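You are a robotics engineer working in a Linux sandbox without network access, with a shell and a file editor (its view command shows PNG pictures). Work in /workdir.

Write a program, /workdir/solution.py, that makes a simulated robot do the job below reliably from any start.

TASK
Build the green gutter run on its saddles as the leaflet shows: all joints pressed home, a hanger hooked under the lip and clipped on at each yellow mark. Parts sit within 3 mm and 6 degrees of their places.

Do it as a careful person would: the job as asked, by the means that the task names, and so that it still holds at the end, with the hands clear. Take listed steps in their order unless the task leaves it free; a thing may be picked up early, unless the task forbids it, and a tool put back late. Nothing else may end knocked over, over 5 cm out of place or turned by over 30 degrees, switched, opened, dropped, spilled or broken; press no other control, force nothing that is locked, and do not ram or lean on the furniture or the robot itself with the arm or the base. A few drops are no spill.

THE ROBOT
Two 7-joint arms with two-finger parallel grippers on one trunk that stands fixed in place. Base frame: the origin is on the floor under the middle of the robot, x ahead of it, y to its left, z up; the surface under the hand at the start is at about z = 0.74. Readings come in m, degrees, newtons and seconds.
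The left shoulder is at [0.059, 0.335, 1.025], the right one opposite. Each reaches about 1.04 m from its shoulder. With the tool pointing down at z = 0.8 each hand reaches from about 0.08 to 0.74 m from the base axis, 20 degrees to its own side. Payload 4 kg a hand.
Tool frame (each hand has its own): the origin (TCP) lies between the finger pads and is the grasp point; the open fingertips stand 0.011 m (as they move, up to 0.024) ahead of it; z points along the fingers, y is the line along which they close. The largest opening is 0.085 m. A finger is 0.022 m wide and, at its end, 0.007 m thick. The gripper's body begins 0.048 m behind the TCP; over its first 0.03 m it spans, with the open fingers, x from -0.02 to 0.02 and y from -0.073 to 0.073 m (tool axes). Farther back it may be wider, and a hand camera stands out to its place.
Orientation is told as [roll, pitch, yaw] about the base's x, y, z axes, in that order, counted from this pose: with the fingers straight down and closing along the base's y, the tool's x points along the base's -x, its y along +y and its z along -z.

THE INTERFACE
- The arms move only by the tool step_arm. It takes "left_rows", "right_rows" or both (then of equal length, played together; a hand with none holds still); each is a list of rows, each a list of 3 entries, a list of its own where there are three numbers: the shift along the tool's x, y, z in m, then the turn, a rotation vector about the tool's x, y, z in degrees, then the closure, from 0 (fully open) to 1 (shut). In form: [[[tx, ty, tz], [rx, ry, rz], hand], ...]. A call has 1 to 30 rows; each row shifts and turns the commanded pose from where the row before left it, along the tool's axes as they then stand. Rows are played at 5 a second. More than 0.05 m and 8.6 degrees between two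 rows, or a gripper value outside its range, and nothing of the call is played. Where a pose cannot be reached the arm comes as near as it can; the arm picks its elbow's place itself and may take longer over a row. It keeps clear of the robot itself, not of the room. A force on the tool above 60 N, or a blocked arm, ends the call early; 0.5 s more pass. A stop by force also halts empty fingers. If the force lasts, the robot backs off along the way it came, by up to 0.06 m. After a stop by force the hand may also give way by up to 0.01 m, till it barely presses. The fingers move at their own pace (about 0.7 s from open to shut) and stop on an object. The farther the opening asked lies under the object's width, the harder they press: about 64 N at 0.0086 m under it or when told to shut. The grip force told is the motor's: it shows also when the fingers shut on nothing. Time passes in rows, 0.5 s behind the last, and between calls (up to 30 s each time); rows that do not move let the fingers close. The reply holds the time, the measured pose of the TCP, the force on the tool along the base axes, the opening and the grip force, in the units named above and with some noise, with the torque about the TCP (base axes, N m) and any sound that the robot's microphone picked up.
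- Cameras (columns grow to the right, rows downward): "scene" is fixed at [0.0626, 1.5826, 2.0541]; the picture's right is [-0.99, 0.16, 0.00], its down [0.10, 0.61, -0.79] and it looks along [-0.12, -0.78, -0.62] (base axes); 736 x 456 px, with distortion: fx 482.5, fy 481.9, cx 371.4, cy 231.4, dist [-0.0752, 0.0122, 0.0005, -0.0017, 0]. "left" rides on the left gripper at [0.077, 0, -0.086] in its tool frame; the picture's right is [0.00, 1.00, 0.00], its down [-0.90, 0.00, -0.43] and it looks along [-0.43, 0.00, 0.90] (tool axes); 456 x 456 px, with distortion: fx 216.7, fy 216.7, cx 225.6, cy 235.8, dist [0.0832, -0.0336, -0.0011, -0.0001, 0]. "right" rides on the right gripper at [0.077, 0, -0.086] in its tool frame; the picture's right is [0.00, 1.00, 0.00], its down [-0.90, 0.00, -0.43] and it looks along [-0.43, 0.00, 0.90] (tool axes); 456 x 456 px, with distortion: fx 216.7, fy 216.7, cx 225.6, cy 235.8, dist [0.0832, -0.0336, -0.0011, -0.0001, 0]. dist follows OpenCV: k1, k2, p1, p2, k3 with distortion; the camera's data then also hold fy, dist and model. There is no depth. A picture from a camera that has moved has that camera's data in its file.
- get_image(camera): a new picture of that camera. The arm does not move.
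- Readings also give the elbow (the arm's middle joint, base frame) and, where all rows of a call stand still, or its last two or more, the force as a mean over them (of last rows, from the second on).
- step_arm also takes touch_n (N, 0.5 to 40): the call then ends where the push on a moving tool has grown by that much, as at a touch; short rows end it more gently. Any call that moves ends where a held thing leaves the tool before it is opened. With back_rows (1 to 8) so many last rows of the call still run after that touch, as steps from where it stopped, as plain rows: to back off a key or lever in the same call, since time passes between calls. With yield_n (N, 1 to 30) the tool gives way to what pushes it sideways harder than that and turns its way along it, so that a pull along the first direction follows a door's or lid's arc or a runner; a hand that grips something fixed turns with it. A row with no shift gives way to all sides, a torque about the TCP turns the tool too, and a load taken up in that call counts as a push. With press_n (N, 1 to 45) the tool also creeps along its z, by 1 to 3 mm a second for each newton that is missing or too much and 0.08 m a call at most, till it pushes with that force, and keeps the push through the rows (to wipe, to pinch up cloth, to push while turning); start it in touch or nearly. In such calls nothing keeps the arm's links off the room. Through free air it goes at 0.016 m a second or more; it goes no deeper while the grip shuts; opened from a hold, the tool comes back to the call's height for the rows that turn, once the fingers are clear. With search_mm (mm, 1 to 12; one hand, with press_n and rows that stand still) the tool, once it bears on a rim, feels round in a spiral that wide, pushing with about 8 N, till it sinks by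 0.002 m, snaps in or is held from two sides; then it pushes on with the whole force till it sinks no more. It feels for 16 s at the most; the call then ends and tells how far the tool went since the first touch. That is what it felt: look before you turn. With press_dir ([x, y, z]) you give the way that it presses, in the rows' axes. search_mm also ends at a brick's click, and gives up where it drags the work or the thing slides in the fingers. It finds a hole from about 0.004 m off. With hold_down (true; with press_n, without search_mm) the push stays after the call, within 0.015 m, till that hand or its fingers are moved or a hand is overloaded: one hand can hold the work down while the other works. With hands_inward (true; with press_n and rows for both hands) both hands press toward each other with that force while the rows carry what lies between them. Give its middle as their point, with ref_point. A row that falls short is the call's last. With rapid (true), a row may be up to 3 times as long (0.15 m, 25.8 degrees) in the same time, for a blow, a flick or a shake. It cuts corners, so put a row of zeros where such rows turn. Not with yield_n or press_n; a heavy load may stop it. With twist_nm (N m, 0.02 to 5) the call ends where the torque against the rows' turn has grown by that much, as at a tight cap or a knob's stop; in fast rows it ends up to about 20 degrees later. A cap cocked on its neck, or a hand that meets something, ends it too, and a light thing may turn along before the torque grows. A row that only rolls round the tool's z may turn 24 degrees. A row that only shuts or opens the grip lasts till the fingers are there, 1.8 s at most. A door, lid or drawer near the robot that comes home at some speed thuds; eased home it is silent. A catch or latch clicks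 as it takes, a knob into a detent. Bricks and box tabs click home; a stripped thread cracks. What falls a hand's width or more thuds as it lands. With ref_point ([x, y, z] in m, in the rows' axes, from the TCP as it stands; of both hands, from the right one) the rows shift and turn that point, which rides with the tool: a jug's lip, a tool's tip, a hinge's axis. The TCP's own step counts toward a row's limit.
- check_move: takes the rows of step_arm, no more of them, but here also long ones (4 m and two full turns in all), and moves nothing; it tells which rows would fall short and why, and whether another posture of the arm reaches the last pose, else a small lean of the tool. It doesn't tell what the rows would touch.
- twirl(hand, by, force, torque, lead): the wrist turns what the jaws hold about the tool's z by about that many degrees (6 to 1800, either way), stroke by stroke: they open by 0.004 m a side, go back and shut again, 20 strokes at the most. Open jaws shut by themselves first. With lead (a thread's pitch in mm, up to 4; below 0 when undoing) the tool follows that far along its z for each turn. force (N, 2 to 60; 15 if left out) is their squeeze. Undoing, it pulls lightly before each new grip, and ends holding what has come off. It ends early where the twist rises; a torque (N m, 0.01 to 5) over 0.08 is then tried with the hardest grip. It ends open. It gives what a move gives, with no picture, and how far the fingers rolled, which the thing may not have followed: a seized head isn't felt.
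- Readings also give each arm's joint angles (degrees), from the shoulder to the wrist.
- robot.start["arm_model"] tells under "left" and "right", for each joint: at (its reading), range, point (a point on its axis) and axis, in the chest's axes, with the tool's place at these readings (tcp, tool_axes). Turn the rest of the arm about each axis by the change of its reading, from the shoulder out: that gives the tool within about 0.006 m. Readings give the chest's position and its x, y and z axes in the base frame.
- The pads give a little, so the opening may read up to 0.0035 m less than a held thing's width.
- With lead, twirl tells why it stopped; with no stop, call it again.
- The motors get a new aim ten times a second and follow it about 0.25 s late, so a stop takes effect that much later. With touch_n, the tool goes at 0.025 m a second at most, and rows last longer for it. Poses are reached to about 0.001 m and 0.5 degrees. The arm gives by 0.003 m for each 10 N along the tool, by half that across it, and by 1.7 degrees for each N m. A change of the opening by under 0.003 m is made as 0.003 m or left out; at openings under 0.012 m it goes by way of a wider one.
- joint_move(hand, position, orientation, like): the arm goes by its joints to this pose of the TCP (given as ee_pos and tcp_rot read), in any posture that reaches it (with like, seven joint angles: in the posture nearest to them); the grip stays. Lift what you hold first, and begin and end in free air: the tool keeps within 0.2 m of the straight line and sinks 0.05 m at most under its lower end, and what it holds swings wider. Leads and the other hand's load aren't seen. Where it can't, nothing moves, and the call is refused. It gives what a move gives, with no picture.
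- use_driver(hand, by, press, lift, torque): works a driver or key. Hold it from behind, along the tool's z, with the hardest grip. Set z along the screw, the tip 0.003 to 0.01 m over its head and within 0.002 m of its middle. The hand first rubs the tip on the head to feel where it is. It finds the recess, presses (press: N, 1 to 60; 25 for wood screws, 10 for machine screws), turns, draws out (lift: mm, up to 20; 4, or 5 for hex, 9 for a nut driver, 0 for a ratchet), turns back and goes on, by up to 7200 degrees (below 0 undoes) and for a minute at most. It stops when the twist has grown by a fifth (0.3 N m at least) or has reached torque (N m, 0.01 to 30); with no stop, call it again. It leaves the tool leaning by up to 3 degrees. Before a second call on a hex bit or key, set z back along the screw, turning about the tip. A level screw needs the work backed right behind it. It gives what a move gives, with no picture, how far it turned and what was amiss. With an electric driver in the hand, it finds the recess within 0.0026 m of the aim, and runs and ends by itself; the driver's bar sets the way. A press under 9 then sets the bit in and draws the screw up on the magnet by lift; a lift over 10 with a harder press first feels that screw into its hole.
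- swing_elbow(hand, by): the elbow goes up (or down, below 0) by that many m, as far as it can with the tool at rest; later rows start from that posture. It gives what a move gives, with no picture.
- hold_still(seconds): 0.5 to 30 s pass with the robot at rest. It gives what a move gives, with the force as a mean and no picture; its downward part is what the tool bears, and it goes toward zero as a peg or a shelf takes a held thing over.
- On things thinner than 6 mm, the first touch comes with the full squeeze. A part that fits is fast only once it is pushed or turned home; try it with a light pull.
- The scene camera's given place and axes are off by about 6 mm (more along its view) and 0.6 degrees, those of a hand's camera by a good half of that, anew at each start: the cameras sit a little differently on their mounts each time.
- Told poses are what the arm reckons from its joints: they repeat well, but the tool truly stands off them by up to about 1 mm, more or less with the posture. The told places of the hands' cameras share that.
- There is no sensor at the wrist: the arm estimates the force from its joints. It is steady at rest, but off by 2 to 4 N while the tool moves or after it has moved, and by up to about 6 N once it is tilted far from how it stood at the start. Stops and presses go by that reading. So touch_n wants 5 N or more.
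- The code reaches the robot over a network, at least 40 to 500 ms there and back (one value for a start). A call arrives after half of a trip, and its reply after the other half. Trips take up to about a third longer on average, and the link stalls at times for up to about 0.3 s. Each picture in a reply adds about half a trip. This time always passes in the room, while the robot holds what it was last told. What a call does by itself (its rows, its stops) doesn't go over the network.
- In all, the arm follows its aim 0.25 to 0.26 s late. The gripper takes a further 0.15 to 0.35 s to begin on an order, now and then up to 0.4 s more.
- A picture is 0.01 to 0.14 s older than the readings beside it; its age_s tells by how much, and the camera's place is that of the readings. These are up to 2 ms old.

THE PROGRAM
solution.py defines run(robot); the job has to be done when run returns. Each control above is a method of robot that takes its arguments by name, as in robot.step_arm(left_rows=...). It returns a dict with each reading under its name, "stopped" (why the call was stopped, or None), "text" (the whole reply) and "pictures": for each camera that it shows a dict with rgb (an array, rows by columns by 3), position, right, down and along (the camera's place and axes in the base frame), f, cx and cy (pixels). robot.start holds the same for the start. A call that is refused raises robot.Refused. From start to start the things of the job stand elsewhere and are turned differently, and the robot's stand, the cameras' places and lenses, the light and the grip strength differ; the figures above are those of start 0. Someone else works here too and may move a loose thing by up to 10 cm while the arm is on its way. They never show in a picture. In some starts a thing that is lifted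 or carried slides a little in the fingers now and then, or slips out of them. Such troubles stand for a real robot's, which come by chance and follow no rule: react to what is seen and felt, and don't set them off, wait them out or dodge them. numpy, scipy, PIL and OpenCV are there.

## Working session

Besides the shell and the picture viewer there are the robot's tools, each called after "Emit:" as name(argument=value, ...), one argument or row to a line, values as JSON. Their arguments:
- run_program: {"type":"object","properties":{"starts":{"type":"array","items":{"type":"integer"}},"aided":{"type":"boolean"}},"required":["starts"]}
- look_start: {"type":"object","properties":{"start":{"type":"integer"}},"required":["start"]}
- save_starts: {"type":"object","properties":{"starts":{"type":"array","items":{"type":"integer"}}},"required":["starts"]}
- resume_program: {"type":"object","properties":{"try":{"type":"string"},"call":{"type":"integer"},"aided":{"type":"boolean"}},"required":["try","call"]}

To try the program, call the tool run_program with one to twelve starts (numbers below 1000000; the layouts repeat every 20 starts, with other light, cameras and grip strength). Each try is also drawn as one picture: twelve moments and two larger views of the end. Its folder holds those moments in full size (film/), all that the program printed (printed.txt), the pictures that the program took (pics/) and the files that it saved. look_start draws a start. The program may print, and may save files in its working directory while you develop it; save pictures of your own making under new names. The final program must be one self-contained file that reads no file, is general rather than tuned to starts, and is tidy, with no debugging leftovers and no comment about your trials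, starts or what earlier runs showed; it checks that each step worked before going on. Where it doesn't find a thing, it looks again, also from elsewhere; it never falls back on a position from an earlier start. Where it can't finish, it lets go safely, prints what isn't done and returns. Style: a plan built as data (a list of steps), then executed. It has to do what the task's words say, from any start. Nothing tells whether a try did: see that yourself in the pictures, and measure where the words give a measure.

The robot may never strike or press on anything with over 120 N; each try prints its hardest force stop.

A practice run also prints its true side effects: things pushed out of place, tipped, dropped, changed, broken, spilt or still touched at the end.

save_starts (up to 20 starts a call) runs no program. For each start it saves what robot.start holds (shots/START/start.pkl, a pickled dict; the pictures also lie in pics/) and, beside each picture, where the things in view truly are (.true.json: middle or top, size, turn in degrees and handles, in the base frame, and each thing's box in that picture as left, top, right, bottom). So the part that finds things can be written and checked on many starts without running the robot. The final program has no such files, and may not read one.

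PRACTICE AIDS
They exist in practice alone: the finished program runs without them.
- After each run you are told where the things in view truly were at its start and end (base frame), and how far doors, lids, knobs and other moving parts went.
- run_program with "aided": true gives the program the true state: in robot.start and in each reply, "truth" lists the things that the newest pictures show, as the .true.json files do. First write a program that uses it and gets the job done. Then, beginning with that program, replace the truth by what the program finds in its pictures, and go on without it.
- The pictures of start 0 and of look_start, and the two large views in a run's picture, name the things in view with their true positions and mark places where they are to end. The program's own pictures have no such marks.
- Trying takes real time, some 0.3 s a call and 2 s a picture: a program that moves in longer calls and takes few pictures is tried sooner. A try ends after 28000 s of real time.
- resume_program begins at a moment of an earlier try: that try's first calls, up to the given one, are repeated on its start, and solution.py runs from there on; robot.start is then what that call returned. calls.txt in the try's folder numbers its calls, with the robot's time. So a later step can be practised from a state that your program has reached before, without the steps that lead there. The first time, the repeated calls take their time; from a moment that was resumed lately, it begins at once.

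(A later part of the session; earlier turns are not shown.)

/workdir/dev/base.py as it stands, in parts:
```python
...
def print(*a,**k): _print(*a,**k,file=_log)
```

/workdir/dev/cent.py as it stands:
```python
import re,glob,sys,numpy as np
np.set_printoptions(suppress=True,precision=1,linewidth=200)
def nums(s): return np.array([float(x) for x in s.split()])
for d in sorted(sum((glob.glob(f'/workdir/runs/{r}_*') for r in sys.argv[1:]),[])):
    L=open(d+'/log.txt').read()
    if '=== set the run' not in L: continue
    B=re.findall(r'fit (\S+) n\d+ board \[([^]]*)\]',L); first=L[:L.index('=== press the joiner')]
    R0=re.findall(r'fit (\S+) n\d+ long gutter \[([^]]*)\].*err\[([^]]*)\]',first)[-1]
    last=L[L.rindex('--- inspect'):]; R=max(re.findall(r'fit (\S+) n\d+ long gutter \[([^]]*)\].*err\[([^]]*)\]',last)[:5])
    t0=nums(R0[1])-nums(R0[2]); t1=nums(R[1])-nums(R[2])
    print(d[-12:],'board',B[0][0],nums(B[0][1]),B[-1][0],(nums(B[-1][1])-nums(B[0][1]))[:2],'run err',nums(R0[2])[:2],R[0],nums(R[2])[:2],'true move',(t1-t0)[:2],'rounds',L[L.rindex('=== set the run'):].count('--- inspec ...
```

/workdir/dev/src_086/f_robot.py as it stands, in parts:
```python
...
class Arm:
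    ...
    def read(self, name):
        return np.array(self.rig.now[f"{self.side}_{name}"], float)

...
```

```bash
cd /workdir; cat src/d_fit.py src/c_camera.py
```

```text
# ---------------------------------------------------------------- fitting shapes to pictures

# Usual tone of each stuff next to the board's wood (light, warm, green), and its spread.
TONE = np.array([(-0.1, 0, 0), (-0.75, -0.5, 0.21), (-0.48, -0.5, -0.08), (0.25, -0.46, -0.06), (-0.1, -0.33, -0.05),
                 (0.2, -0.42, -0.06), (-1.1, -0.42, -0.06), (0, -0.15, 0.08), (-1.15, -0.46, -0.07), (-0.15, -0.43, -0.06)])
SPREAD = np.array([(0.3, 0.06, 0.015), (0.4, 0.2, 0.05), (0.25, 0.07, 0.015), (0.3, 0.07, 0.015), (0.3, 0.1, 0.02),
                   (0.35, 0.06, 0.015), (0.35, 0.1, 0.03), (0.3, 0.1, 0.03), (0.25, 0.08, 0.02), (1.0, 0.1, 0.03)])


class Thing:
    def __init__(self, name, shape, T=None):
        self.name, self.shape, self.T = name, shape, T

    @property
    def middle(self):
        return apply(self.T, self.shape.middle)


def cast(eye, rays, things):
    """The stuff that each ray meets first, at which multiple of its length, and the number of that thing."""
    rays = rays.astype(np.float32)
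    stuff, depth, owner = np.full(len(rays), ELSE), np.full(len(rays), np.inf, np.float32), np.full(len(rays), -1)
    for number, thing in enumerate(things):
        shape, back = thing.shape, inv(thing.T)
        corners, local = shape.faces - apply(back, eye), (rays @ back[:3, :3].T).astype(np.float32)
        low, high = (f(corners, axis=(0, 1)) / (local + 1e-9) for f in (np.min, np.max))
        near = np.flatnonzero(np.maximum(low, high).min(axis=1) >= np.minimum(low, high).max(axis=1).clip(0) - 1e-3)
        if not len(near):
            continue
        height = np.einsum("ij,ij->i", corners[:, 0], shape.normals)
        walls = unit(np.cross(corners, np.roll(corners, -1, axis=1))) * np.sign(height)[:, None, None]
        inside = np.ones((len(near), len(corners)), bool)
        for side in range(4):
            inside &= local[near] @ walls[:, side].T.astype(np.float32) >= -1e-4
        ray, face = np.nonzero(inside & (np.abs(height) > 1e-3))
        ray = near[ray]
        far = height[face] / np.einsum("ij,ij->i", local[ray], shape.normals[face])
        far[shape.stuff[face, 0] == WOOD] *= 1.015  # what lies flat on wood is seen in front of it
        order = np.argsort(-far)
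        order = order[(far[order] > 0.05) & (far[order] < depth[ray[order]])]
        ray, face = ray[order], face[order]
        depth[ray], owner[ray], stuff[ray] = far[order], number, shape.stuff[face, (height[face] > 0).astype(int)]
    return stuff, depth, owner


class Outline:
    """The points of a thing's edges that a view should show, with the stuff on either side of each."""

    def __init__(self, view, thing, others):
        self.view = view
        scene, eye = [thing, *others, *view.near], view.T[:3, 3]
        points, tangents = apply(thing.T, thing.shape.edge), thing.shape.tangent @ thing.T[:3, :3].T
        uv = view.pixels(points)
        along = view.pixels(points + 0.5 * tangents) - uv
        kept = np.flatnonzero(view.shows(uv, 5) & (np.linalg.norm(along, axis=1) > 0.08))
        rays = points[kept] - eye
        aside = unit(np.cross(rays, tangents[kept])) * np.linalg.norm(rays, axis=1)[:, None] / view.lens[0, 0]
        stuff, depth, owner = (np.reshape(a, (2, -1)) for a in cast(eye, np.r_[rays - 0.1 * aside, rays + 0.1 * aside], scene))
        a, b = stuff
        sharp = np.linalg.norm((TONE[b] - TONE[a]) / np.hypot(SPREAD[a], SPREAD[b]), axis=1) > 1.3
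        good = sharp & (depth.min(axis=0) > 0.99) & (owner == 0).any(axis=0)
        kept, rays, aside, stuff = kept[good], rays[good], aside[good], stuff[:, good]
        wide = cast(eye, np.r_[rays - 2 * aside, rays + 2 * aside], scene)[0].reshape(2, -1)
        good = (wide == stuff).all(axis=0)
        self.index = kept = kept[good]
        self.points, self.stuff = points[kept], stuff[:, good]
        normals = unit(along[kept]) @ np.array([[0, 1], [-1, 0]])
        toward = view.pixels(points[kept] + aside[good]) - uv[kept]
        self.normals = normals * np.sign(np.sum(normals * toward, axis=1))[:, None]

    def match(self, move, reach):
        """Looks across each edge for the step between its two stuffs: where it is, and how clear (0 to 1)."""
        uv = self.view.pixels(apply(move, self.points))
        steps = np.arange(-2 * reach - 4, 2 * reach + 5) / 2
        a, b = self.stuff
        gap = TONE[b] - TONE[a]
        axis = gap / (SPREAD[a] ** 2 + SPREAD[b] ** 2)
        axis /= np.sum(axis * gap, axis=1)[:, None]
        tones = sample(self.view.tones, uv[:, None] + steps[:, None] * self.normals[:, None])
        level = np.einsum("nsk,nk->ns", tones - TONE[a][:, None], axis).clip(-0.3, 1.3)
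        rise = (level[:, 8:] + level[:, 6:-2] - level[:, 2:-6] - level[:, :-8]) / 2
        best = np.argmax(rise * (1 - 0.3 * (steps[4:-4] / reach) ** 2), axis=1)
        clear = rise[np.arange(len(best)), best].clip(0, 1)
        uv = uv + steps[4 + best, None] * self.normals
        colours = sample(self.view.rgb, uv[:, None] + np.linspace(-2, 2, 9)[:, None] * self.normals[:, None])
        change = colours[:, -1] - colours[:, 0]
        share = np.einsum("nsk,nk->ns", colours - colours[:, :1], change) / (np.sum(change ** 2, axis=1)[:, None] + 1)
        finer = 2 - (share.clip(0, 1).sum(axis=1) - 0.5) / 2
        return uv + finer.clip(-1, 1)[:, None] * self.normals, clear


class Rings:
    """The points of a cage's wire rings that a view should show. They serve in place of its outline."""

    def __init__(self, view, thing, others):
        self.view, eye, a = view, view.T[:3, 3], np.linspace(0, 2 * np.pi, 48, endpoint=False)
        points, ahead = (apply(thing.T, [(r * np.cos(b), r * np.sin(b), z) for r, z in thing.shape.rings for b in a + by])
                         for by in (0, 0.01))

        def seen(places):
            return view.shows(view.pixels(places), 5) & (cast(eye, places - eye, [*others, *view.near])[1] > 0.99)

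        kept, inside = seen(points), apply(thing.T, thing.shape.cloud[::3] * (0.8, 0.8, 0.9) + (0, 0, 4))
        self.points = points[kept]
        self.normals = unit(view.pixels(ahead) - view.pixels(points))[kept] @ np.array([[0, 1], [-1, 0]])
        mesh = sample(view.mesh, view.pixels(inside))[seen(inside)]
        self.trust = np.clip(np.percentile(mesh, 30) / 0.012 - 0.8, 0, 1) if len(mesh) else 0.0  # rings count only on a mesh

    def match(self, move, reach):
        """Looks across each ring for a thin light line: where it is, and how clear (0 to 1)."""
        uv, steps = self.view.pixels(apply(move, self.points)), np.arange(-4 * reach - 10, 4 * reach + 11) / 4
        across = uv[:, None] + steps[:, None] * self.normals[:, None]
        level = sum(sample(self.view.blue, across + by * self.normals[:, None, ::-1] * (1, -1)) for by in (-1.5, 0, 1.5)) / 3
        ridge = level[:, 10:-10] - 0.7 * np.maximum(level[:, 20:], level[:, :-20]) - 0.3 * np.minimum(level[:, 20:], level[:, :-20])
        best = np.argmax(ridge * (1 - 0.3 * (steps[10:-10] / reach) ** 2), axis=1)
        return uv + steps[10 + best, None] * self.normals, self.trust * (ridge[np.arange(len(best)), best] / 0.12).clip(0, 1)


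def fit(things, views, others, slack, frame=None, reaches=(6, 3, 2), doubt=0):
    """Moves things, as one, until their edges agree with the views; returns the share of edges that then do.

    slack tells how far they may be from where they were thought to be: along and about the frame's axes.
    doubt is a number of edge points that count as disagreeing, so that a few good ones prove nothing."""
    frame = pose(things[0].middle) if frame is None else frame
    slack, x = np.r_[slack[:3], np.radians(slack[3:])], np.zeros(6)
    scene = [*things, *(other for other in others if other not in things)]
    for reach in reaches:
        outlines = [(Rings if thing.shape.rings else Outline)(view, thing, [other for other in scene if other is not thing])
                    for view in views for thing in things]
        outlines, undo = [o for o in outlines if len(o.points)], inv(frame @ screw(x))
        if not outlines:
            return 0.0
        for _ in range(2):
            found = [o.match(frame @ screw(x) @ undo, reach) for o in outlines]
            clear = np.concatenate([c for _, c in found])

            def gaps(six):
                move = frame @ screw(six) @ undo
                return np.concatenate([np.sum((o.view.pixels(apply(move, o.points)) - uv) * o.normals, axis=1)
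                                       for o, (uv, _) in zip(outlines, found)])

            gap = gaps(x)
            slope = np.column_stack([(gaps(x + 1e-4 * e) - gap) / 1e-4 for e in np.eye(6)])
            step = np.zeros(6)
            for spread in np.geomspace(reach, reach / 3, 5):
                weight = 0.3 * (clear - 0.2).clip(0) / (1 + ((gap + slope @ step) / spread) ** 2) ** 2
                step = -np.linalg.solve(slope.T * weight @ slope + np.diag(slack ** -2),
                                        slope.T @ (weight * gap) + x / slack ** 2)
            x, gap = x + step, gap + slope @ step
        for thing in things:
            thing.T = frame @ screw(x) @ undo @ thing.T
    fit.n = len(gap)  # DEV
    across, agree = unit(slope[:, :3]), (clear > 0.4) & (np.abs(gap) < 1.2)
    shares = eigh(across.T * agree @ across + 0.5 * np.eye(3), across.T @ across + (2 + doubt) * np.eye(3), eigvals_only=True)
    return float(shares[:2].mean() ** (0.65 if things[0].shape.rings else 1))  # much of a ring is always lost in the mesh


def best_fit(things, starts, views, others, slack, enough=0.7, **how):
    """Fits from several starting poses and keeps the best."""
    tried = []
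    for start in starts:
        for thing, T in zip(things, start):
            thing.T = T
        tried.append((fit(things, views, others, slack, **how), [thing.T for thing in things]))
        if tried[-1][0] > enough:
            break
    best_fit.all = [round(a, 2) for a, _ in tried]  # DEV
    agree, poses = max(tried, key=lambda entry: entry[0])
    for thing, T in zip(things, poses):
        thing.T = T
    return agree


def yellow_marks(gutter, views, others):
    """Where along a gutter the marks on the inside of its back wall are."""
    ys = np.arange(gutter.shape.cloud[:, 1].min() + 5, gutter.shape.cloud[:, 1].max() - 5, 0.5)
    wall = apply(gutter.T, [[(GUTTER[2][0], y, z) for z in (20, 30, 40, 50)] for y in ys])
    total, count = np.zeros((2, len(ys)))
    for view in views:
        eye, uv = view.T[:3, 3], view.pixels(wall)
        stuff, depth, _ = cast(eye, wall.reshape(-1, 3) - eye, [gutter, *others, *view.near])
        weight = view.shows(uv, 3) & ((stuff == GREY) & (depth > 0.99)).reshape(uv.shape[:2])
        weight = weight * ((unit(wall - eye) @ gutter.T[:3, 0]) > 0.15)
        total += np.sum(weight * sample(view.tones, uv)[..., 1], axis=1)
        count += weight.sum(axis=1)
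    warm = total / count.clip(1)
    warm = np.where(count > 1, warm - np.median(warm[count > 1] if count.max() > 1 else 0), 0)
    runs, number = label(warm > 0.12)
    return [float(np.average(ys[runs == k], weights=warm[runs == k] - 0.12)) for k in range(1, number + 1)
            if 5 < np.sum(runs == k) < 24 and warm[runs == k].max() > 0.22]


def edge_field(view):
    """The strength and direction of the edge at each pixel, whichever of its sides is the lighter."""
    image = cv2.GaussianBlur(view.raw_tones * np.float32((1, 1, 2)), (0, 0), 0.8)
    slope = cv2.Sobel(image, -1, 1, 0) / 16 + 1j * cv2.Sobel(image, -1, 0, 1) / 8
    doubled = np.sum(slope ** 2, axis=-1)
    doubled = doubled / (np.abs(doubled) ** 0.75 + 0.03 ** 1.5)
    return np.float32(np.dstack([doubled.real, doubled.imag]))


class Likeness:
    """How a part looked in the hand when it was gripped. Later pictures show how it has moved in the fingers."""

    def __init__(self, view, part):
        eye, (rows, columns) = view.T[:3, 3], view.rgb.shape[:2]
        rays = 100 * view.rays(np.stack(np.meshgrid(np.arange(columns), np.arange(rows)), -1))
        _, depth, owner = (a.reshape(rows, columns) for a in cast(eye, rays, [part, *view.near]))
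        depth = cv2.erode(np.where(owner == 0, depth, 9), np.ones((7, 7)))
        clear = (depth < 9) & (cv2.dilate(np.uint8(owner > 0), np.ones((13, 13))) == 0)
        edges = edge_field(view)[clear]
        kept = np.argsort(-np.linalg.norm(edges, axis=1))[:2500]
        self.points = apply(inv(part.T), eye + rays[clear.ravel()][kept] * depth[clear][kept, None])
        self.edges = edges[kept]

    def follow(self, view, part, tool):
        """Moves the part between the pads to where it matches the view; returns how well it then does."""
        field, points = edge_field(view), apply(inv(tool) @ part.T, self.points)
        fall = unit(-tool[2, [0, 2]])

        def move(x):
            slide = x[0] * fall + x[1] * vec(fall[1], -fall[0])
            return at(slide[0], 0, slide[1]) @ turn("y", x[2])

        def match(x):
            edges = sample(field, view.pixels(apply(tool @ move(x), points)))
            return np.sum(edges * self.edges) / np.linalg.norm(edges) / np.linalg.norm(self.edges)

        start = max((vec(slide, 0, 0) for slide in np.arange(-2, 22, 0.5)), key=lambda x: match(x) - 0.006 * x[0])
        best = minimize(lambda x: 0.02 * np.hypot(x[1], x[2]) - match(x), start, method="Nelder-Mead",
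                        options={"initial_simplex": start + 0.7 * np.tri(4, 3, -1), "xatol": 0.05}).x
        part.T = tool @ move(best) @ inv(tool) @ part.T
        Likeness.info = best, 0  # DEV
        return match(best)

# ---------------------------------------------------------------- pictures

TONES = np.array([[1 / 3, 1, -0.5], [1 / 3, 0, 1], [1 / 3, -1, -0.5]], np.float32)  # light, warm, green


def sample(image, uv):
    """The image's values at these pixel positions."""
    flat = uv.reshape(-1, 2).astype(np.float32)
    grid = np.resize(flat, (len(flat) // 1000 + 1, 1000, 2))
    values = cv2.remap(image, grid, None, cv2.INTER_LINEAR, borderMode=cv2.BORDER_REPLICATE)
    return values.reshape(-1, *image.shape[2:])[:len(flat)].reshape(uv.shape[:-1] + image.shape[2:])


class Camera:
    """What has been learnt of a hand's camera: its error on the mount, and how it shows the board's wood."""

    def __init__(self):
        self.error = np.zeros(6)
        self.wood = None


class View:
    """One picture, with the things that were close to the lens when it was taken."""

    def __init__(self, picture, camera, near=()):
        self.camera, self.near = camera, list(near)
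        self.rgb = np.asarray(picture["rgb"], np.float32)
        axes = Rot.from_matrix(np.column_stack([picture[name] for name in ("right", "down", "along")]))
        self.told = pose(1000 * np.array(picture["position"]), axes.as_matrix())
        self.lens = np.array([[picture["f"], 0, picture["cx"]],
                              [0, picture.get("fy", picture["f"]), picture["cy"]], [0, 0, 1]], float)
        self.dist = np.array(picture.get("dist", np.zeros(5)), float)
        self.raw_tones = np.log(cv2.GaussianBlur(self.rgb, (0, 0), 0.6) + 6) @ TONES
        self.blue = np.log(cv2.GaussianBlur(self.rgb[..., 2], (0, 0), 0.6) + 6)  # wood is dark in it, wire light
        lines = cv2.morphologyEx(self.blue, cv2.MORPH_TOPHAT, np.ones((5, 5)))
        self.mesh = cv2.medianBlur(cv2.GaussianBlur(lines, (0, 0), 1.5), 5)  # how full of thin light lines each place is
        if camera.wood is None:
            camera.wood = self.wood_tone()

    @property
    def T(self):
        return self.told @ screw(self.camera.error)

    @property
    def tones(self):
        return self.raw_tones - self.camera.wood.astype(np.float32)

    def wood_tone(self):
        """How the board's wood looks: the common tone nearest to what the tone of the black fingers foretells."""
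        uv = np.stack(np.meshgrid(*(np.arange(0.0, size, 8) for size in self.rgb.shape[1::-1])), -1).reshape(-1, 2)
        fingers = cast(self.T[:3, 3], 100 * self.rays(uv), self.near)[0] == HAND
        tone = np.median(sample(self.raw_tones, uv[fingers]), axis=0) + (1.17, 0.51, 0.08)
        tones = self.raw_tones[self.raw_tones[..., 0] > tone[0] - 0.7]
        for reach in (0.15, 0.1, 0.1):
            like = tones[np.hypot(tones[:, 1] - tone[1], 3 * (tones[:, 2] - tone[2])) < reach]
            tone = np.median(like, axis=0) if len(like) > 500 else tone
        return tone

    def pixels(self, points):
        seen = apply(inv(self.T), points)
        x, y = np.moveaxis(seen[..., :2] / np.maximum(seen[..., 2:], 1e-3), -1, 0)
        k1, k2, p1, p2, k3 = self.dist
        r2 = np.minimum(x * x + y * y, 2.6)
        gain = 1 + r2 * (k1 + r2 * (k2 + r2 * k3))
        u = x * gain + 2 * p1 * x * y + p2 * (r2 + 2 * x * x)
        v = y * gain + 2 * p2 * x * y + p1 * (r2 + 2 * y * y)
        return np.stack([u, v], -1) * self.lens.diagonal()[:2] + self.lens[:2, 2]

    def rays(self, uv):
        flat = cv2.undistortPointsIter(uv.reshape(-1, 1, 2).astype(float), self.lens, self.dist,
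                                       None, None, (3, 20, 1e-6)).reshape(-1, 2)
        return np.c_[flat, np.ones(len(flat))] @ self.T[:3, :3].T

    def on_level(self, uv, z):
        eye, rays = self.T[:3, 3], self.rays(uv)
        return eye + rays * (z - eye[2]) / rays[:, 2:]

    def shows(self, uv, margin=0):
        return np.all((uv >= margin) & (uv <= vec(*self.rgb.shape[1::-1]) - 1 - margin), axis=-1)


def grain_map(view, grid):
    """The wood's grain as seen on a level grid of points, and where it is seen well."""
    uv = view.pixels(grid)
    tones = sample(view.tones, uv)
    smooth = cv2.GaussianBlur(tones, (0, 0), 1.2)
    steep = unit(view.T[:3, 3] - grid)[..., 2] > 0.6
    wood = view.shows(uv, 2) & steep & (np.hypot(smooth[..., 1], 2 * smooth[..., 2]) < 0.2) & (smooth[..., 0] > -0.7)
    return smooth[..., 0] - cv2.GaussianBlur(tones[..., 0], (0, 0), 3.5), wood.astype(np.uint8)


def best_shift(patch, area):
    """Where the patch lies in the area, from its middle, and a weight that tells in which directions that is sure."""
    fit = cv2.matchTemplate(area, patch, cv2.TM_CCOEFF_NORMED).astype(float)
    i, j = np.unravel_index(fit.argmax(), fit.shape)
    if fit[i, j] < 0.7 or min(i, j) == 0 or max(i, j) == len(fit) - 1:
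        return None
    q = fit[i - 1:i + 2, j - 1:j + 2]
    mixed = (q[2, 2] + q[0, 0] - q[2, 0] - q[0, 2]) / 4
    bend = -np.array([[q[2, 1] + q[0, 1] - 2 * q[1, 1], mixed], [mixed, q[1, 2] + q[1, 0] - 2 * q[1, 1]]])
    if np.linalg.eigvalsh(bend)[0] < 1e-3:
        return None
    slope = vec(q[2, 1] - q[0, 1], q[1, 2] - q[1, 0]) / 2
    return vec(i, j) - len(fit) // 2 + np.linalg.solve(bend, slope), np.linalg.cholesky(bend / np.trace(bend)).T


def calibrate(camera, views, grid, level):
    """Finds the camera's error on its mount by making the board's grain agree between views.

    Returns the height of the board's top."""
    half = 12
    for reach in (9, 3, 2):
        grid[..., 2] = level
        maps, wide = [grain_map(view, grid) for view in views], half + reach
        clear = [cv2.erode(wood, np.ones((2 * half + 9,) * 2), borderValue=0) for _, wood in maps]
        pairs = []
        for a in range(len(views)):
            for b in range(a):
                for i, j in 10 * np.argwhere((clear[a] & clear[b])[wide:-wide:10, wide:-wide:10]) + wide:
                    found = best_shift(maps[a][0][i - half:i + half + 1, j - half:j + half + 1],
                                       maps[b][0][i - wide:i + wide + 1, j - wide:j + wide + 1])
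                    if found:
                        moved = grid[i, j] + found[0] @ (grid[[1, 0], [0, 1]] - grid[0, 0])
                        pairs.append(((a, b), (views[a].pixels(grid[i, j]), views[b].pixels(moved)), found[1]))
        if len(pairs) < 40:
            raise Trouble("the board's grain is not seen well enough to calibrate a camera")
        owner, uv, weight = (np.array(column) for column in zip(*pairs))
        axes = unit(grid[[1, 0], [0, 1]] - grid[0, 0])

        def misfit(x):
            camera.error, places = x[:6], np.zeros((len(pairs), 2, 3))
            for k in np.unique(owner):
                places[owner == k] = views[k].on_level(uv[owner == k], x[6])
            gaps = (places[:, 0] - places[:, 1]) @ axes.T
            return np.r_[np.einsum("nij,nj->ni", weight, gaps).ravel(), x[:3] * 0.03, x[3:6] * 15]

        x = least_squares(misfit, np.r_[camera.error, level], loss="cauchy", f_scale=reach / 8, x_scale="jac").x
        camera.error, level = x[:6], x[6]
    return level
```

```bash
cd /workdir; python3 - <<'E'
s=open('dev/cent.py').read()
s=s.replace("first=L[:L.index('=== press the joiner')]","first=L[:L.index('=== press the joiner')] if '=== press the joiner' in L else ''")
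s=s.replace("    R0=re.findall","    if 'err[' not in first: print(d,'skip'); continue\n    R0=re.findall")
open('dev/cent.py','w').write(s)
E
python3 dev/cent.py 087 083 077 076 075 074 073 072 071 070 2>&1 | tail -40; ls runs | tr '\n' ' ' | tail -c 1500
```

```text
Traceback (most recent call last):
  File "/workdir/dev/cent.py", line 5, in <module>
    L=open(d+'/log.txt').read()
      ~~~~^^^^^^^^^^^^^^
FileNotFoundError: [Errno 2] No such file or directory: '/workdir/runs/070_start200/log.txt'
_start7 020_start7 021_start0 021_start10 021_start11 021_start13 022_start7 023_start7 024_start7 025_start7 026_start7 027_start7 028_start7 029_start7 030_start7 031_start10 031_start11 032_start7 033_start7 034_start7 035_start7 036_start7 037_start7 038_start7 039_start7 040_start7 041_start7 042_start7 043_start7 044_start7 045_start2 045_start21 045_start23 045_start25 045_start7 045_start9 046_start21 047_start21 048_start21 048_start22 049_start21 049_start22 049_start24 049_start26 050_start21 051_start22 051_start24 052_start24 053_start3 053_start4 053_start5 053_start6 054_start4 055_start12 055_start14 055_start15 055_start8 056_start14 057_start12 057_start15 057_start16 057_start8 058_start16 059_start12 059_start17 059_start18 059_start19 062_start10 062_start11 062_start13 062_start19 062_start9 063_start200 063_start201 063_start202 063_start207 064_start200 065_start200 066_start200 067_start200 068_start200 069_start200 070_start200 071_start200 072_start200 073_start200 074_start200 075_start200 076_start200 076_start301 076_start303 077_start17 077_start200 077_start301 077_start303 078_start302 078_start304 078_start305 078_start306 078_start307 078_start308 078_start309 078_start310 078_start311 078_start312 079_start306 080_start306 081_start306 082_start306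 083_start311 083_start313 083_start314 083_start315 083_start316 083_start332 084_start313 085_start313 086_start313 087_start317 087_start318 087_start319 087_start320 087_start321 087_start333 
```

```bash
cd /workdir; awk '/=== set the run/,0' runs/087_start333/log.txt | cut -c1-200; cat src/a_base.py; sed -n 1,160p src/b_shapes.py
```

```text
=== set the run in its place on the saddles (state 406)
--- centre_run [] real 1106
--- inspect [] real 1106
#407 [781] L[-114.2  148.9  168. ][ -0.3 -24.8 180.1] F[-1  0  2] w14.9 d1.0 R[-114.9 -200.3  168.1][ -0.  -24.9 179.9] F[0 0 0] w14.9 d0.1  
#408 look left
#409 look right
#410 [784] L[-31.9  60.  201.4][ -0.    0.  180.2] F[ 1 -1  0] w14.9 d1.1 R[ -33.1 -340.4  200.5][  0.1   0.2 179.8] F[0 0 0] w14.9 d0.7  
#411 look left
#412 look right
     fit 0.68 n866  board [ -69.8 -101.5  -19.4] [ 0.  0. -0.] moved[ 0.3 -1.  -0. ] 
     fit 0.48 n1079  long gutter [ 3.1 -2.9 44.8] [ 0.   0.  -0.2] moved[ 1.3 -0.5 -0. ] err[ 1.1 -0.9 -0.2] y-90.0 t0
     fit 0.45 n1130  long gutter [ 3.  -3.1 44.8] [ 0.   0.  -0.2] moved[ 1.3 14.3 -0. ] err[ 1.  -1.1 -0.2] y-90.0 t0
     fit 0.21 n1058  long gutter [  2.9 -29.1  44.8] [ 0.   0.  -0.1] moved[ 1.1  3.3 -0. ] err[  0.9 -27.1  -0.2] y-90.0 t0
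     fit 0.22 n1077  long gutter [  2.8 -46.4  44.8] [ 0.   0.  -0.1] moved[1.1 0.9 0. ] err[  0.8 -44.4  -0.2] y-90.0 t0
     fit 0.42 n1054  long gutter [ 3.  -2.6 44.8] [ 0.   0.  -0.2] moved[  1.3 -15.2  -0. ] err[ 1.  -0.6 -0.2] y-90.0 t0
     fit 0.56 n1077  long gutter [ 2.8 -3.6 43.7] [ 0.2  0.3 -0.2] moved[-0.3 -1.2 -3.9] err[ 0.8 -1.6 -1.3] y-90.0 t0
     fit 0.56 n1081  long gutter [ 2.5 -3.5 43.2] [ 0.2  0.8 -0.2] moved[ 2.  -1.2 -4.3] err[ 0.5 -1.5 -1.8] y-90.0 t0
--- hold ['left'] real 1120
#413 [794] L[-32.4  59.8 201.4][ -0.    0.  180.2] F[0 0 0] w85.3 d0.6  
#414 [798] L[ 65.5  66.8 115.6][ -0.1   0.1 270. ] F[0 1 1] w85.3 d0.7  
#415 look left
     fit 0.18 n173  long gutter [ 4.2 -4.1 44.8] [ 0.   0.  -0.3] moved[ 1.1 -1.2  0. ] err[ 2.2 -2.1 -0.2] y-90.0 t0
#416 [801] L[ 65.7  66.8 116.1][ -0.2   0.1 270. ] F[0 1 1] w18.0 d0.5  
#417 [802] L[ 65.7  66.8 118.2][ -0.2   0.1 270. ] F[0 0 1] w18.0 d0.7  
#418 [803] L[ 64.5  67.  118.1][  0.3  -0.  269.4] F[0 1 1] w18.0 d0.5  
#419 [806] L[64.8 67.  69.3][  0.3  -0.  269.5] F[1 0 0] w18.0 d0.8  
#420 [808] L[65.1 67.  69.6][  0.3  -0.  269.7] F[2 0 0] w2.5 d0.5  
--- hold ['right'] real 1137
#421 [810] R[ -33.3 -340.   200.8][  0.1   0.1 179.8] F[ 0 -1  0] w85.3 d0.5  
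#422 [814] R[  63.7 -314.2  115.2][ -0.3   0.1 269.4] F[ 1  0 -1] w85.3 d1.1  
#423 look right
     fit 0.69 n206  long gutter [ 3.5 -1.6 44.8] [ 0.   0.  -0.2] moved[ 0.5  1.3 -0. ] err[ 1.5  1.4 -0.2] y-90.0 t0
#424 [816] R[  63.8 -314.1  115.2][ -0.2   0.  269.4] F[1 0 0] w17.7 d0.1  
#425 [817] R[  63.9 -312.   117.8][  0.3  -0.1 269.9] F[ 0  0 -1] w17.7 d0.3  
#426 [820] R[  63.8 -311.1   70. ][ -0.2   0.  269.9] F[ 1 -1  2] w17.7 d0.8  
#427 [822] R[  63.7 -311.1   70. ][ -0.2   0.  269.8] F[ 1 -1  2] w2.5 d0.8  
#428 [823] L[63.3 66.5 69.5][  0.3  -0.  269.9] F[2 0 0] w2.5 d0.4 R[  63.6 -311.7   69.9][ -0.2   0.  269.9] F[1 1 0] w2.5 d0.3  
#429 [824] L[62.1 66.6 69.6][  0.3  -0.  269.9] F[0 0 0] w18.0 d0.8  
#430 [826] R[  63.7 -311.9   69.9][ -0.2   0.  269.9] F[ 1  0 -1] w18.0 d0.5  
#431 [827] L[ 62.7  66.7 139.8][  0.3  -0.1 269.9] F[-1  0  1] w18.0 d0.7  
#432 [829] L[ 62.7  66.7 139.5][  0.3  -0.  269.9] F[-1  0  1] w85.3 d0.7  
#433 [831] R[  63.4 -311.6  140.4][ -0.2   0.  269.9] F[ 0  1 -2] w18.0 d0.5  
#434 [833] R[  63.4 -311.6  140.1][ -0.2   0.1 269.9] F[ 0  1 -2] w84.9 d0.3  
--- inspect [] real 1182
#435 [838] L[-114.4  149.6  167.9][ -0.5 -25.1 180. ] F[-1  0  1] w85.3 d1.0 R[-114.8 -202.2  169.2][  0.1 -25.  180. ] F[ 0  1 -2] w84.9 d1.4  
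#436 look left
#437 look right
#438 [841] L[-33.2  58.8 201. ][ -0.1  -0.1 180.1] F[-1  0  0] w85.3 d0.5 R[ -33.  -342.2  201.2][ -0.    0.  180.4] F[ 1  1 -2] w85.3 d0.9  
#439 look left
#440 look right
     fit 0.70 n916  board [ -69.8 -101.4  -19.4] [0. 0. 0.] moved[-0.   0.1 -0. ] 
     fit 0.51 n1057  long gutter [ 1.1 -3.6 44.8] [0.  0.  0.1] moved[-0.6 -1.2 -0. ] err[ 1.1 -0.6 -0.2] y-90.0 t0
"""Builds the green gutter run on its saddles.

Lengths are in mm, angles in degrees and forces in N. A pose is a 4 x 4 matrix. The gutter's
parts share one frame: x across the run toward the back wall, y along it, z up from its floor.
"""
from contextlib import suppress
from dataclasses import dataclass
from functools import cache
from typing import Callable

import cv2
import numpy as np
from scipy.linalg import eigh
from scipy.ndimage import label
from scipy.optimize import least_squares, minimize
from scipy.spatial import cKDTree
from scipy.spatial.transform import Rotation as Rot


class Trouble(Exception):
    """Something did not go as planned."""


# ---------------------------------------------------------------- geometry

def vec(*values):
    return np.array(values, float)


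def unit(v):
    return v / np.maximum(np.linalg.norm(v, axis=-1, keepdims=True), 1e-9)


def pose(place=(0, 0, 0), rotation=np.eye(3)):
    T = np.eye(4)
    T[:3, :3], T[:3, 3] = rotation, place
    return T


def at(x=0.0, y=0.0, z=0.0):
    return pose((x, y, z))


def turn(axis, degrees):
    return pose(rotation=Rot.from_euler(axis, degrees, degrees=True).as_matrix())


def screw(six):
    """The pose of a shift and a rotation vector (radians)."""
    return pose(six[:3], Rot.from_rotvec(six[3:]).as_matrix())


def unscrew(T):
    return np.r_[T[:3, 3], Rot.from_matrix(T[:3, :3]).as_rotvec()]


def inv(T):
    return np.linalg.inv(T)


def apply(T, points):
    return np.asarray(points, float) @ T[:3, :3].T + T[:3, 3]


def apart(A, B):
    """Distance and angle between two poses."""
    six = unscrew(inv(A) @ B)
    return np.linalg.norm(six[:3]), np.degrees(np.linalg.norm(six[3:]))


def down(yaw):
    """The tool with its fingers down. Its camera is on the +x side at 180, on the +y side at 270."""
    return turn("z", yaw) @ turn("y", 180)


def stance(T):
    """A tool pose as place, lean and yaw: straight lines in these keep the wrist away from its stop."""
    lean = unit(np.cross((0, 0, -1), T[:3, 2])) * np.arccos(np.clip(-T[2, 2], -1, 1))
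    side = Rot.from_rotvec(-lean).apply(T[:3, 1])
    return np.r_[T[:3, 3], np.degrees(lean[:2]), np.degrees(np.arctan2(-side[0], side[1])) % 360]


def lean_of(T):
    return np.degrees(np.arccos(np.clip(-T[2, 2], -1, 1)))


def from_stance(s):
    return screw(np.r_[s[:3], np.radians(s[3:5]), 0]) @ down(s[5])


# ---------------------------------------------------------------- shapes

WOOD, GREEN, GREY, METAL, WIRE, WHITE, BLACK, YELLOW, HAND, ELSE = range(10)


def skin(rows, front, back=None):
    """The flat four-sided faces between rows of points, with the stuff seen from either side."""
    r = np.asarray(rows, float)
    faces = np.stack([r[:-1, :-1], r[:-1, 1:], r[1:, 1:], r[1:, :-1]], axis=2).reshape(-1, 4, 3)
    return faces, np.tile([front, front if back is None else back], (len(faces), 1))


def section(outline, y):
    return [(x, y, z) for x, z in outline]


def sheet(outline, y0, y1, front, back=None):
    return skin([section(outline, y0), section(outline, y1)], front, back)


def block(outline, y0, y1, stuff):
    """A solid with this outline in x and z."""
    ring = [*outline, outline[0]]
    hub = [np.mean(outline, axis=0)] * len(ring)
    return skin([section(hub, y0), section(ring, y0), section(ring, y1), section(hub, y1)], stuff)


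def box(x0, x1, y0, y1, z0, z1, stuff):
    return block([(x0, z0), (x1, z0), (x1, z1), (x0, z1)], y0, y1, stuff)


def lathe(outline, stuff, sides=24):
    """A round thing with this outline in radius and z."""
    a = np.linspace(0, 2 * np.pi, sides + 1)
    return skin([np.c_[r * np.cos(a), r * np.sin(a), np.full(sides + 1, z)] for r, z in outline], stuff)


def moved(T, piece):
    return apply(T, piece[0]), piece[1]


class Shape:
    """Faces, with points along their edges (for pictures) and all over them (for clearances)."""

    def __init__(self, *pieces, spacing=4.0, is_round=False, rings=()):
        self.is_round, self.rings = is_round, rings  # rings: radius and height of a cage's wires
        self.faces, self.stuff = (np.concatenate(column) for column in zip(*pieces))
        self.normals = unit(np.cross(self.faces[:, 2] - self.faces[:, 0], self.faces[:, 3] - self.faces[:, 1]))
        edges, cloud, owner = {}, [], []
        for k, face in enumerate(self.faces):
            for side in range(4):
                ends = np.round(face[[side, (side + 1) % 4]], 2) + 0.0
                edges.setdefault(frozenset(map(tuple, ends)), []).append((k, side))
            sides = np.linalg.norm(face - np.roll(face, -1, axis=0), axis=1)
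            u, v = (g.reshape(-1, 1) for g in np.meshgrid(
                *(np.linspace(0, 1, int(max(sides[i], sides[i + 2]) / spacing) + 2) for i in (0, 1))))
            cloud.append((face[0] * (1 - u) + face[1] * u) * (1 - v) + (face[3] * (1 - u) + face[2] * u) * v)
            owner += [k] * len(u)
        cloud = np.concatenate(cloud)
        _, kept = np.unique(np.round(cloud / (0.6 * spacing)), axis=0, return_index=True)
        self.cloud, self.cloud_face = cloud[kept], np.array(owner)[kept]
        marks = []
        for ends, users in edges.items():
            (k, side), (other, _) = users[0], users[-1]
            flush = len(users) > 1 and abs(self.normals[k] @ self.normals[other]) > 0.9999
            if len(ends) == 2 and not (flush and set(self.stuff[k]) == set(self.stuff[other])):
                n = int(np.ceil(np.linalg.norm(np.subtract(*ends)) / spacing))
                marks += [(k, side, (i + 0.5) / n) for i in range(n)]
        k, side, share = np.array(marks).T
        a, b = (self.faces[k.astype(int), (side.astype(int) + i) % 4] for i in (0, 1))
        self.edge, self.tangent = a + share[:, None] * (b - a), unit(b - a)
        self.middle = (self.cloud.min(axis=0) + self.cloud.max(axis=0)) / 2

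    def gap(self, A, B):
        """How far the shape's farthest point moves from one pose to the other. A round shape's spin doesn't count."""
        points = self.cloud[::7] * (0, 0, 1) if self.is_round else self.cloud[::7]
        return np.linalg.norm(apply(A, points) - apply(B, points), axis=1).max()


GUTTER = [(64.5, 89.5), (62.5, 83), (62.5, 0.5), (-19, 0), (-20, 12), (-30.5, 16.5), (-35.5, 23.5), (-40.5, 35),
          (-45.5, 51), (-49.5, 60), (-55, 65.5), (-61.5, 68.5), (-63, 80.5), (-54, 87), (-53, 80.5)]
SLEEVE = [(66, 89.5), (66, -3.5), (-23, -3.5), (-23, 10), (-35, 15), (-52, 60), (-65.5, 65.5), (-65, 87.5)]
FLARE = [(67.2, 90), (67.2, -4.2), (-24.3, -4.2), (-24.3, 9), (-36, 14.7), (-54, 59), (-67, 65), (-67, 89.8)]
STRAP = [(-57.2, 22.1), (-62.3, 15.4), (-58.3, 5.4), (0.9, -0.6), (13.4, 27.9), (24.8, 26.3), (39, 21.7), (45.7, 1.9),
         (52.9, 1.3), (58.1, 4.3), (58.9, 29.6), (62.7, 29.9), (61.7, 19), (63.7, 15.2)]
TUBE = [(21, 0), (22.8, 0), (23.9, 31), (29.3, 31), (29.3, 33), (22.5, 33), (21, 0)]
CAGE = [(0, 0), (18.1, 0.5), (20.1, 18), (26.5, 22.6), (27.3, 55.7), (7.3, 75.5), (0, 75.5)]
LONG, SHORT, JOINER = 160.2, 95.0, 30.1  # half their lengths
HOLE, HOLE_RADIUS = (21.7, 20.0), 24.5
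BOARD_X, BOARD_Y, BOARD_TOP = (-249.5, 108.5), (-549.7, 349.3), -36.0  # in the long gutter's frame


def gutter_shape(half, hole=None):
    pieces = [sheet(GUTTER[:3], -half, half, GREEN, GREY), sheet(GUTTER[3:], -half, half, GREEN, GREY)]
    if hole is None:
        return Shape(*pieces, sheet(GUTTER[2:4], -half, half, GREEN, GREY))
    (back, _), (front, _) = GUTTER[2:4]
    a = np.linspace(0, np.pi, 17)
    xs, ys = hole[0] + HOLE_RADIUS * np.cos(a), HOLE_RADIUS * np.sin(a)
    line = [(x, 0) for x in (back, *xs, front)]
    rims = [[(x, hole[1] + sign * y, 0) for (x, _), y in zip(line, (0, *ys, 0))] for sign in (-1, 1)]
    return Shape(*pieces, skin([section(line, -half), rims[0]], GREEN, GREY),
                 skin([rims[1], section(line, half)], GREEN, GREY))


def joiner_shape():
    return Shape(skin([section(FLARE, -JOINER), section(SLEEVE, -25.3), section(SLEEVE, 25.3), section(FLARE, JOINER)], GREEN))


def cap_shape(inward):
    """Its plate lies at y = 0."""
    ring = [*SLEEVE, SLEEVE[0]]
    return Shape(skin([section([(0, 70)] * len(ring), 0), section(ring, 0)], GREEN),
                 skin([section(SLEEVE, 0), section(SLEEVE, 9.7 * inward), section(FLARE, 14 * inward)], GREEN))


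def hanger_shape():
    bolt = lathe([(0, -2.75), (3.4, -2.75), (3.4, 2.75), (1.9, 2.75), (1.9, 85), (0, 85)], BLACK, 8)
    return Shape(sheet(STRAP, -11.2, 11.2, METAL), moved(at(-28.7, 0, 35.7) @ turn("y", 107.4), bolt), spacing=3)


def outlet_shape():
    return Shape(lathe(TUBE, WHITE), is_round=True)


def strainer_shape():
    return Shape(lathe(CAGE, WIRE), is_round=True, rings=[(26.3, 56), (20, 19.5)])


def board_shape():
    """The board with its saddles and the caps' slots, in the frame of a long gutter that lies in its place."""
    pieces = [box(*BOARD_X, *BOARD_Y, BOARD_TOP - 12, BOARD_TOP, WOOD)]
    for y in (105, -105, -253, -317):
        pieces += [box(-33, 77, y - 15, y + 15, BOARD_TOP, 0, WOOD), box(-33, -23.5, y - 15, y + 15, 0, 9, WOOD),
                   box(67.5, 77, y - 15, y + 15, 0, 9, WOOD)]
    for y in (280.5, 255.5, -452.5, -477.5):
        pieces.append(box(-27, 73, y - 4, y + 4, BOARD_TOP, -20, WOOD))
    return Shape(*pieces)


def fingertip(width):
    """How far the fingertips stand ahead of the TCP."""
    return np.sqrt(57 ** 2 - (width / 2 - 5.1) ** 2) - 32.3


@cache
def hand_shape(width):
    """The gripper at this opening, in its tool frame. Outlines are given in y and the distance behind the TCP."""
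    y, h = width / 2, -fingertip(width)
    elbow = vec(56, 56) + vec(17, 19) * width / 85
    links = [([(y, h), (y + 7, h), (y + 12, h + 38), (y, h + 38)], 11),
             ([(y + 1, h + 38), (y + 13, h + 37), (y + 31, h + 48), elbow, elbow + (-4, 12), (30, 92), (y + 4, h + 50)], 14),
             ([(y + 2, h + 44), (y + 12, h + 42), (y + 15, h + 50), (19, 80), (7, 78)], 19.5)]
    pieces = [moved(turn("z", side) @ turn("x", 180), block(outline, -half, half, HAND))
              for outline, half in links for side in (90, -90)]
    return Shape(*pieces, box(-12, 12, -22, 22, -60, -48, HAND), box(-20, 20, -33, 33, -80, -56, HAND), box(-30, 30, -37, 37, -100, -78, HAND),
                 lathe([(0, -98), (39, -98), (45, -160), (48, -310)], HAND, 12), box(-55, -30, -16, 16, -120, -82, HAND),
                 box(35, 100, -22, 22, -120, -92, HAND), spacing=5)
```

```bash
cd /workdir; sed -i "s#    L=open(d+'/log.txt').read()#    import os\n    if not os.path.exists(d+'/log.txt'): continue\n    L=open(d+'/log.txt').read()#" dev/cent.py; python3 dev/cent.py 087 083 078 077 076 062 059 2>&1 | tail -40
```

```text
Traceback (most recent call last):
  File "/workdir/dev/cent.py", line 11, in <module>
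    R0=re.findall(r'fit (\S+) n\d+ long gutter \[([^]]*)\].*err\[([^]]*)\]',first)[-1]
       ~~~~~~~~~~~~~~~~~~~~~~~~~~~~~~~~~~~~~~~~~~~~~~~~~~~~~~~~~~~~~~~~~~~~~~~~~~~^^^^
IndexError: list index out of range
```

```bash
cd /workdir; sed -i "s#    if 'err\[' not in first#    if not re.search(r'fit \\\\S+ n\\\\d+ long gutter .*err',first)#" dev/cent.py; python3 dev/cent.py 087 083 078 077 076 062 059 2>&1 | tail -40
```

```text
/workdir/runs/059_start12 skip
/workdir/runs/059_start17 skip
/workdir/runs/059_start18 skip
/workdir/runs/062_start10 skip
/workdir/runs/062_start11 skip
/workdir/runs/062_start13 skip
/workdir/runs/062_start19 skip
/workdir/runs/062_start9 skip
/workdir/runs/077_start17 skip
/workdir/runs/077_start200 skip
/workdir/runs/077_start301 skip
/workdir/runs/077_start303 skip
/workdir/runs/078_start302 skip
/workdir/runs/078_start304 skip
/workdir/runs/078_start305 skip
/workdir/runs/078_start307 skip
/workdir/runs/078_start308 skip
/workdir/runs/078_start309 skip
/workdir/runs/078_start310 skip
/workdir/runs/078_start312 skip
/workdir/runs/083_start311 skip
/workdir/runs/083_start313 skip
/workdir/runs/083_start314 skip
/workdir/runs/083_start315 skip
/workdir/runs/083_start316 skip
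/workdir/runs/083_start332 skip
/workdir/runs/087_start317 skip
/workdir/runs/087_start318 skip
/workdir/runs/087_start319 skip
/workdir/runs/087_start320 skip
/workdir/runs/087_start321 skip
/workdir/runs/087_start333 skip
```

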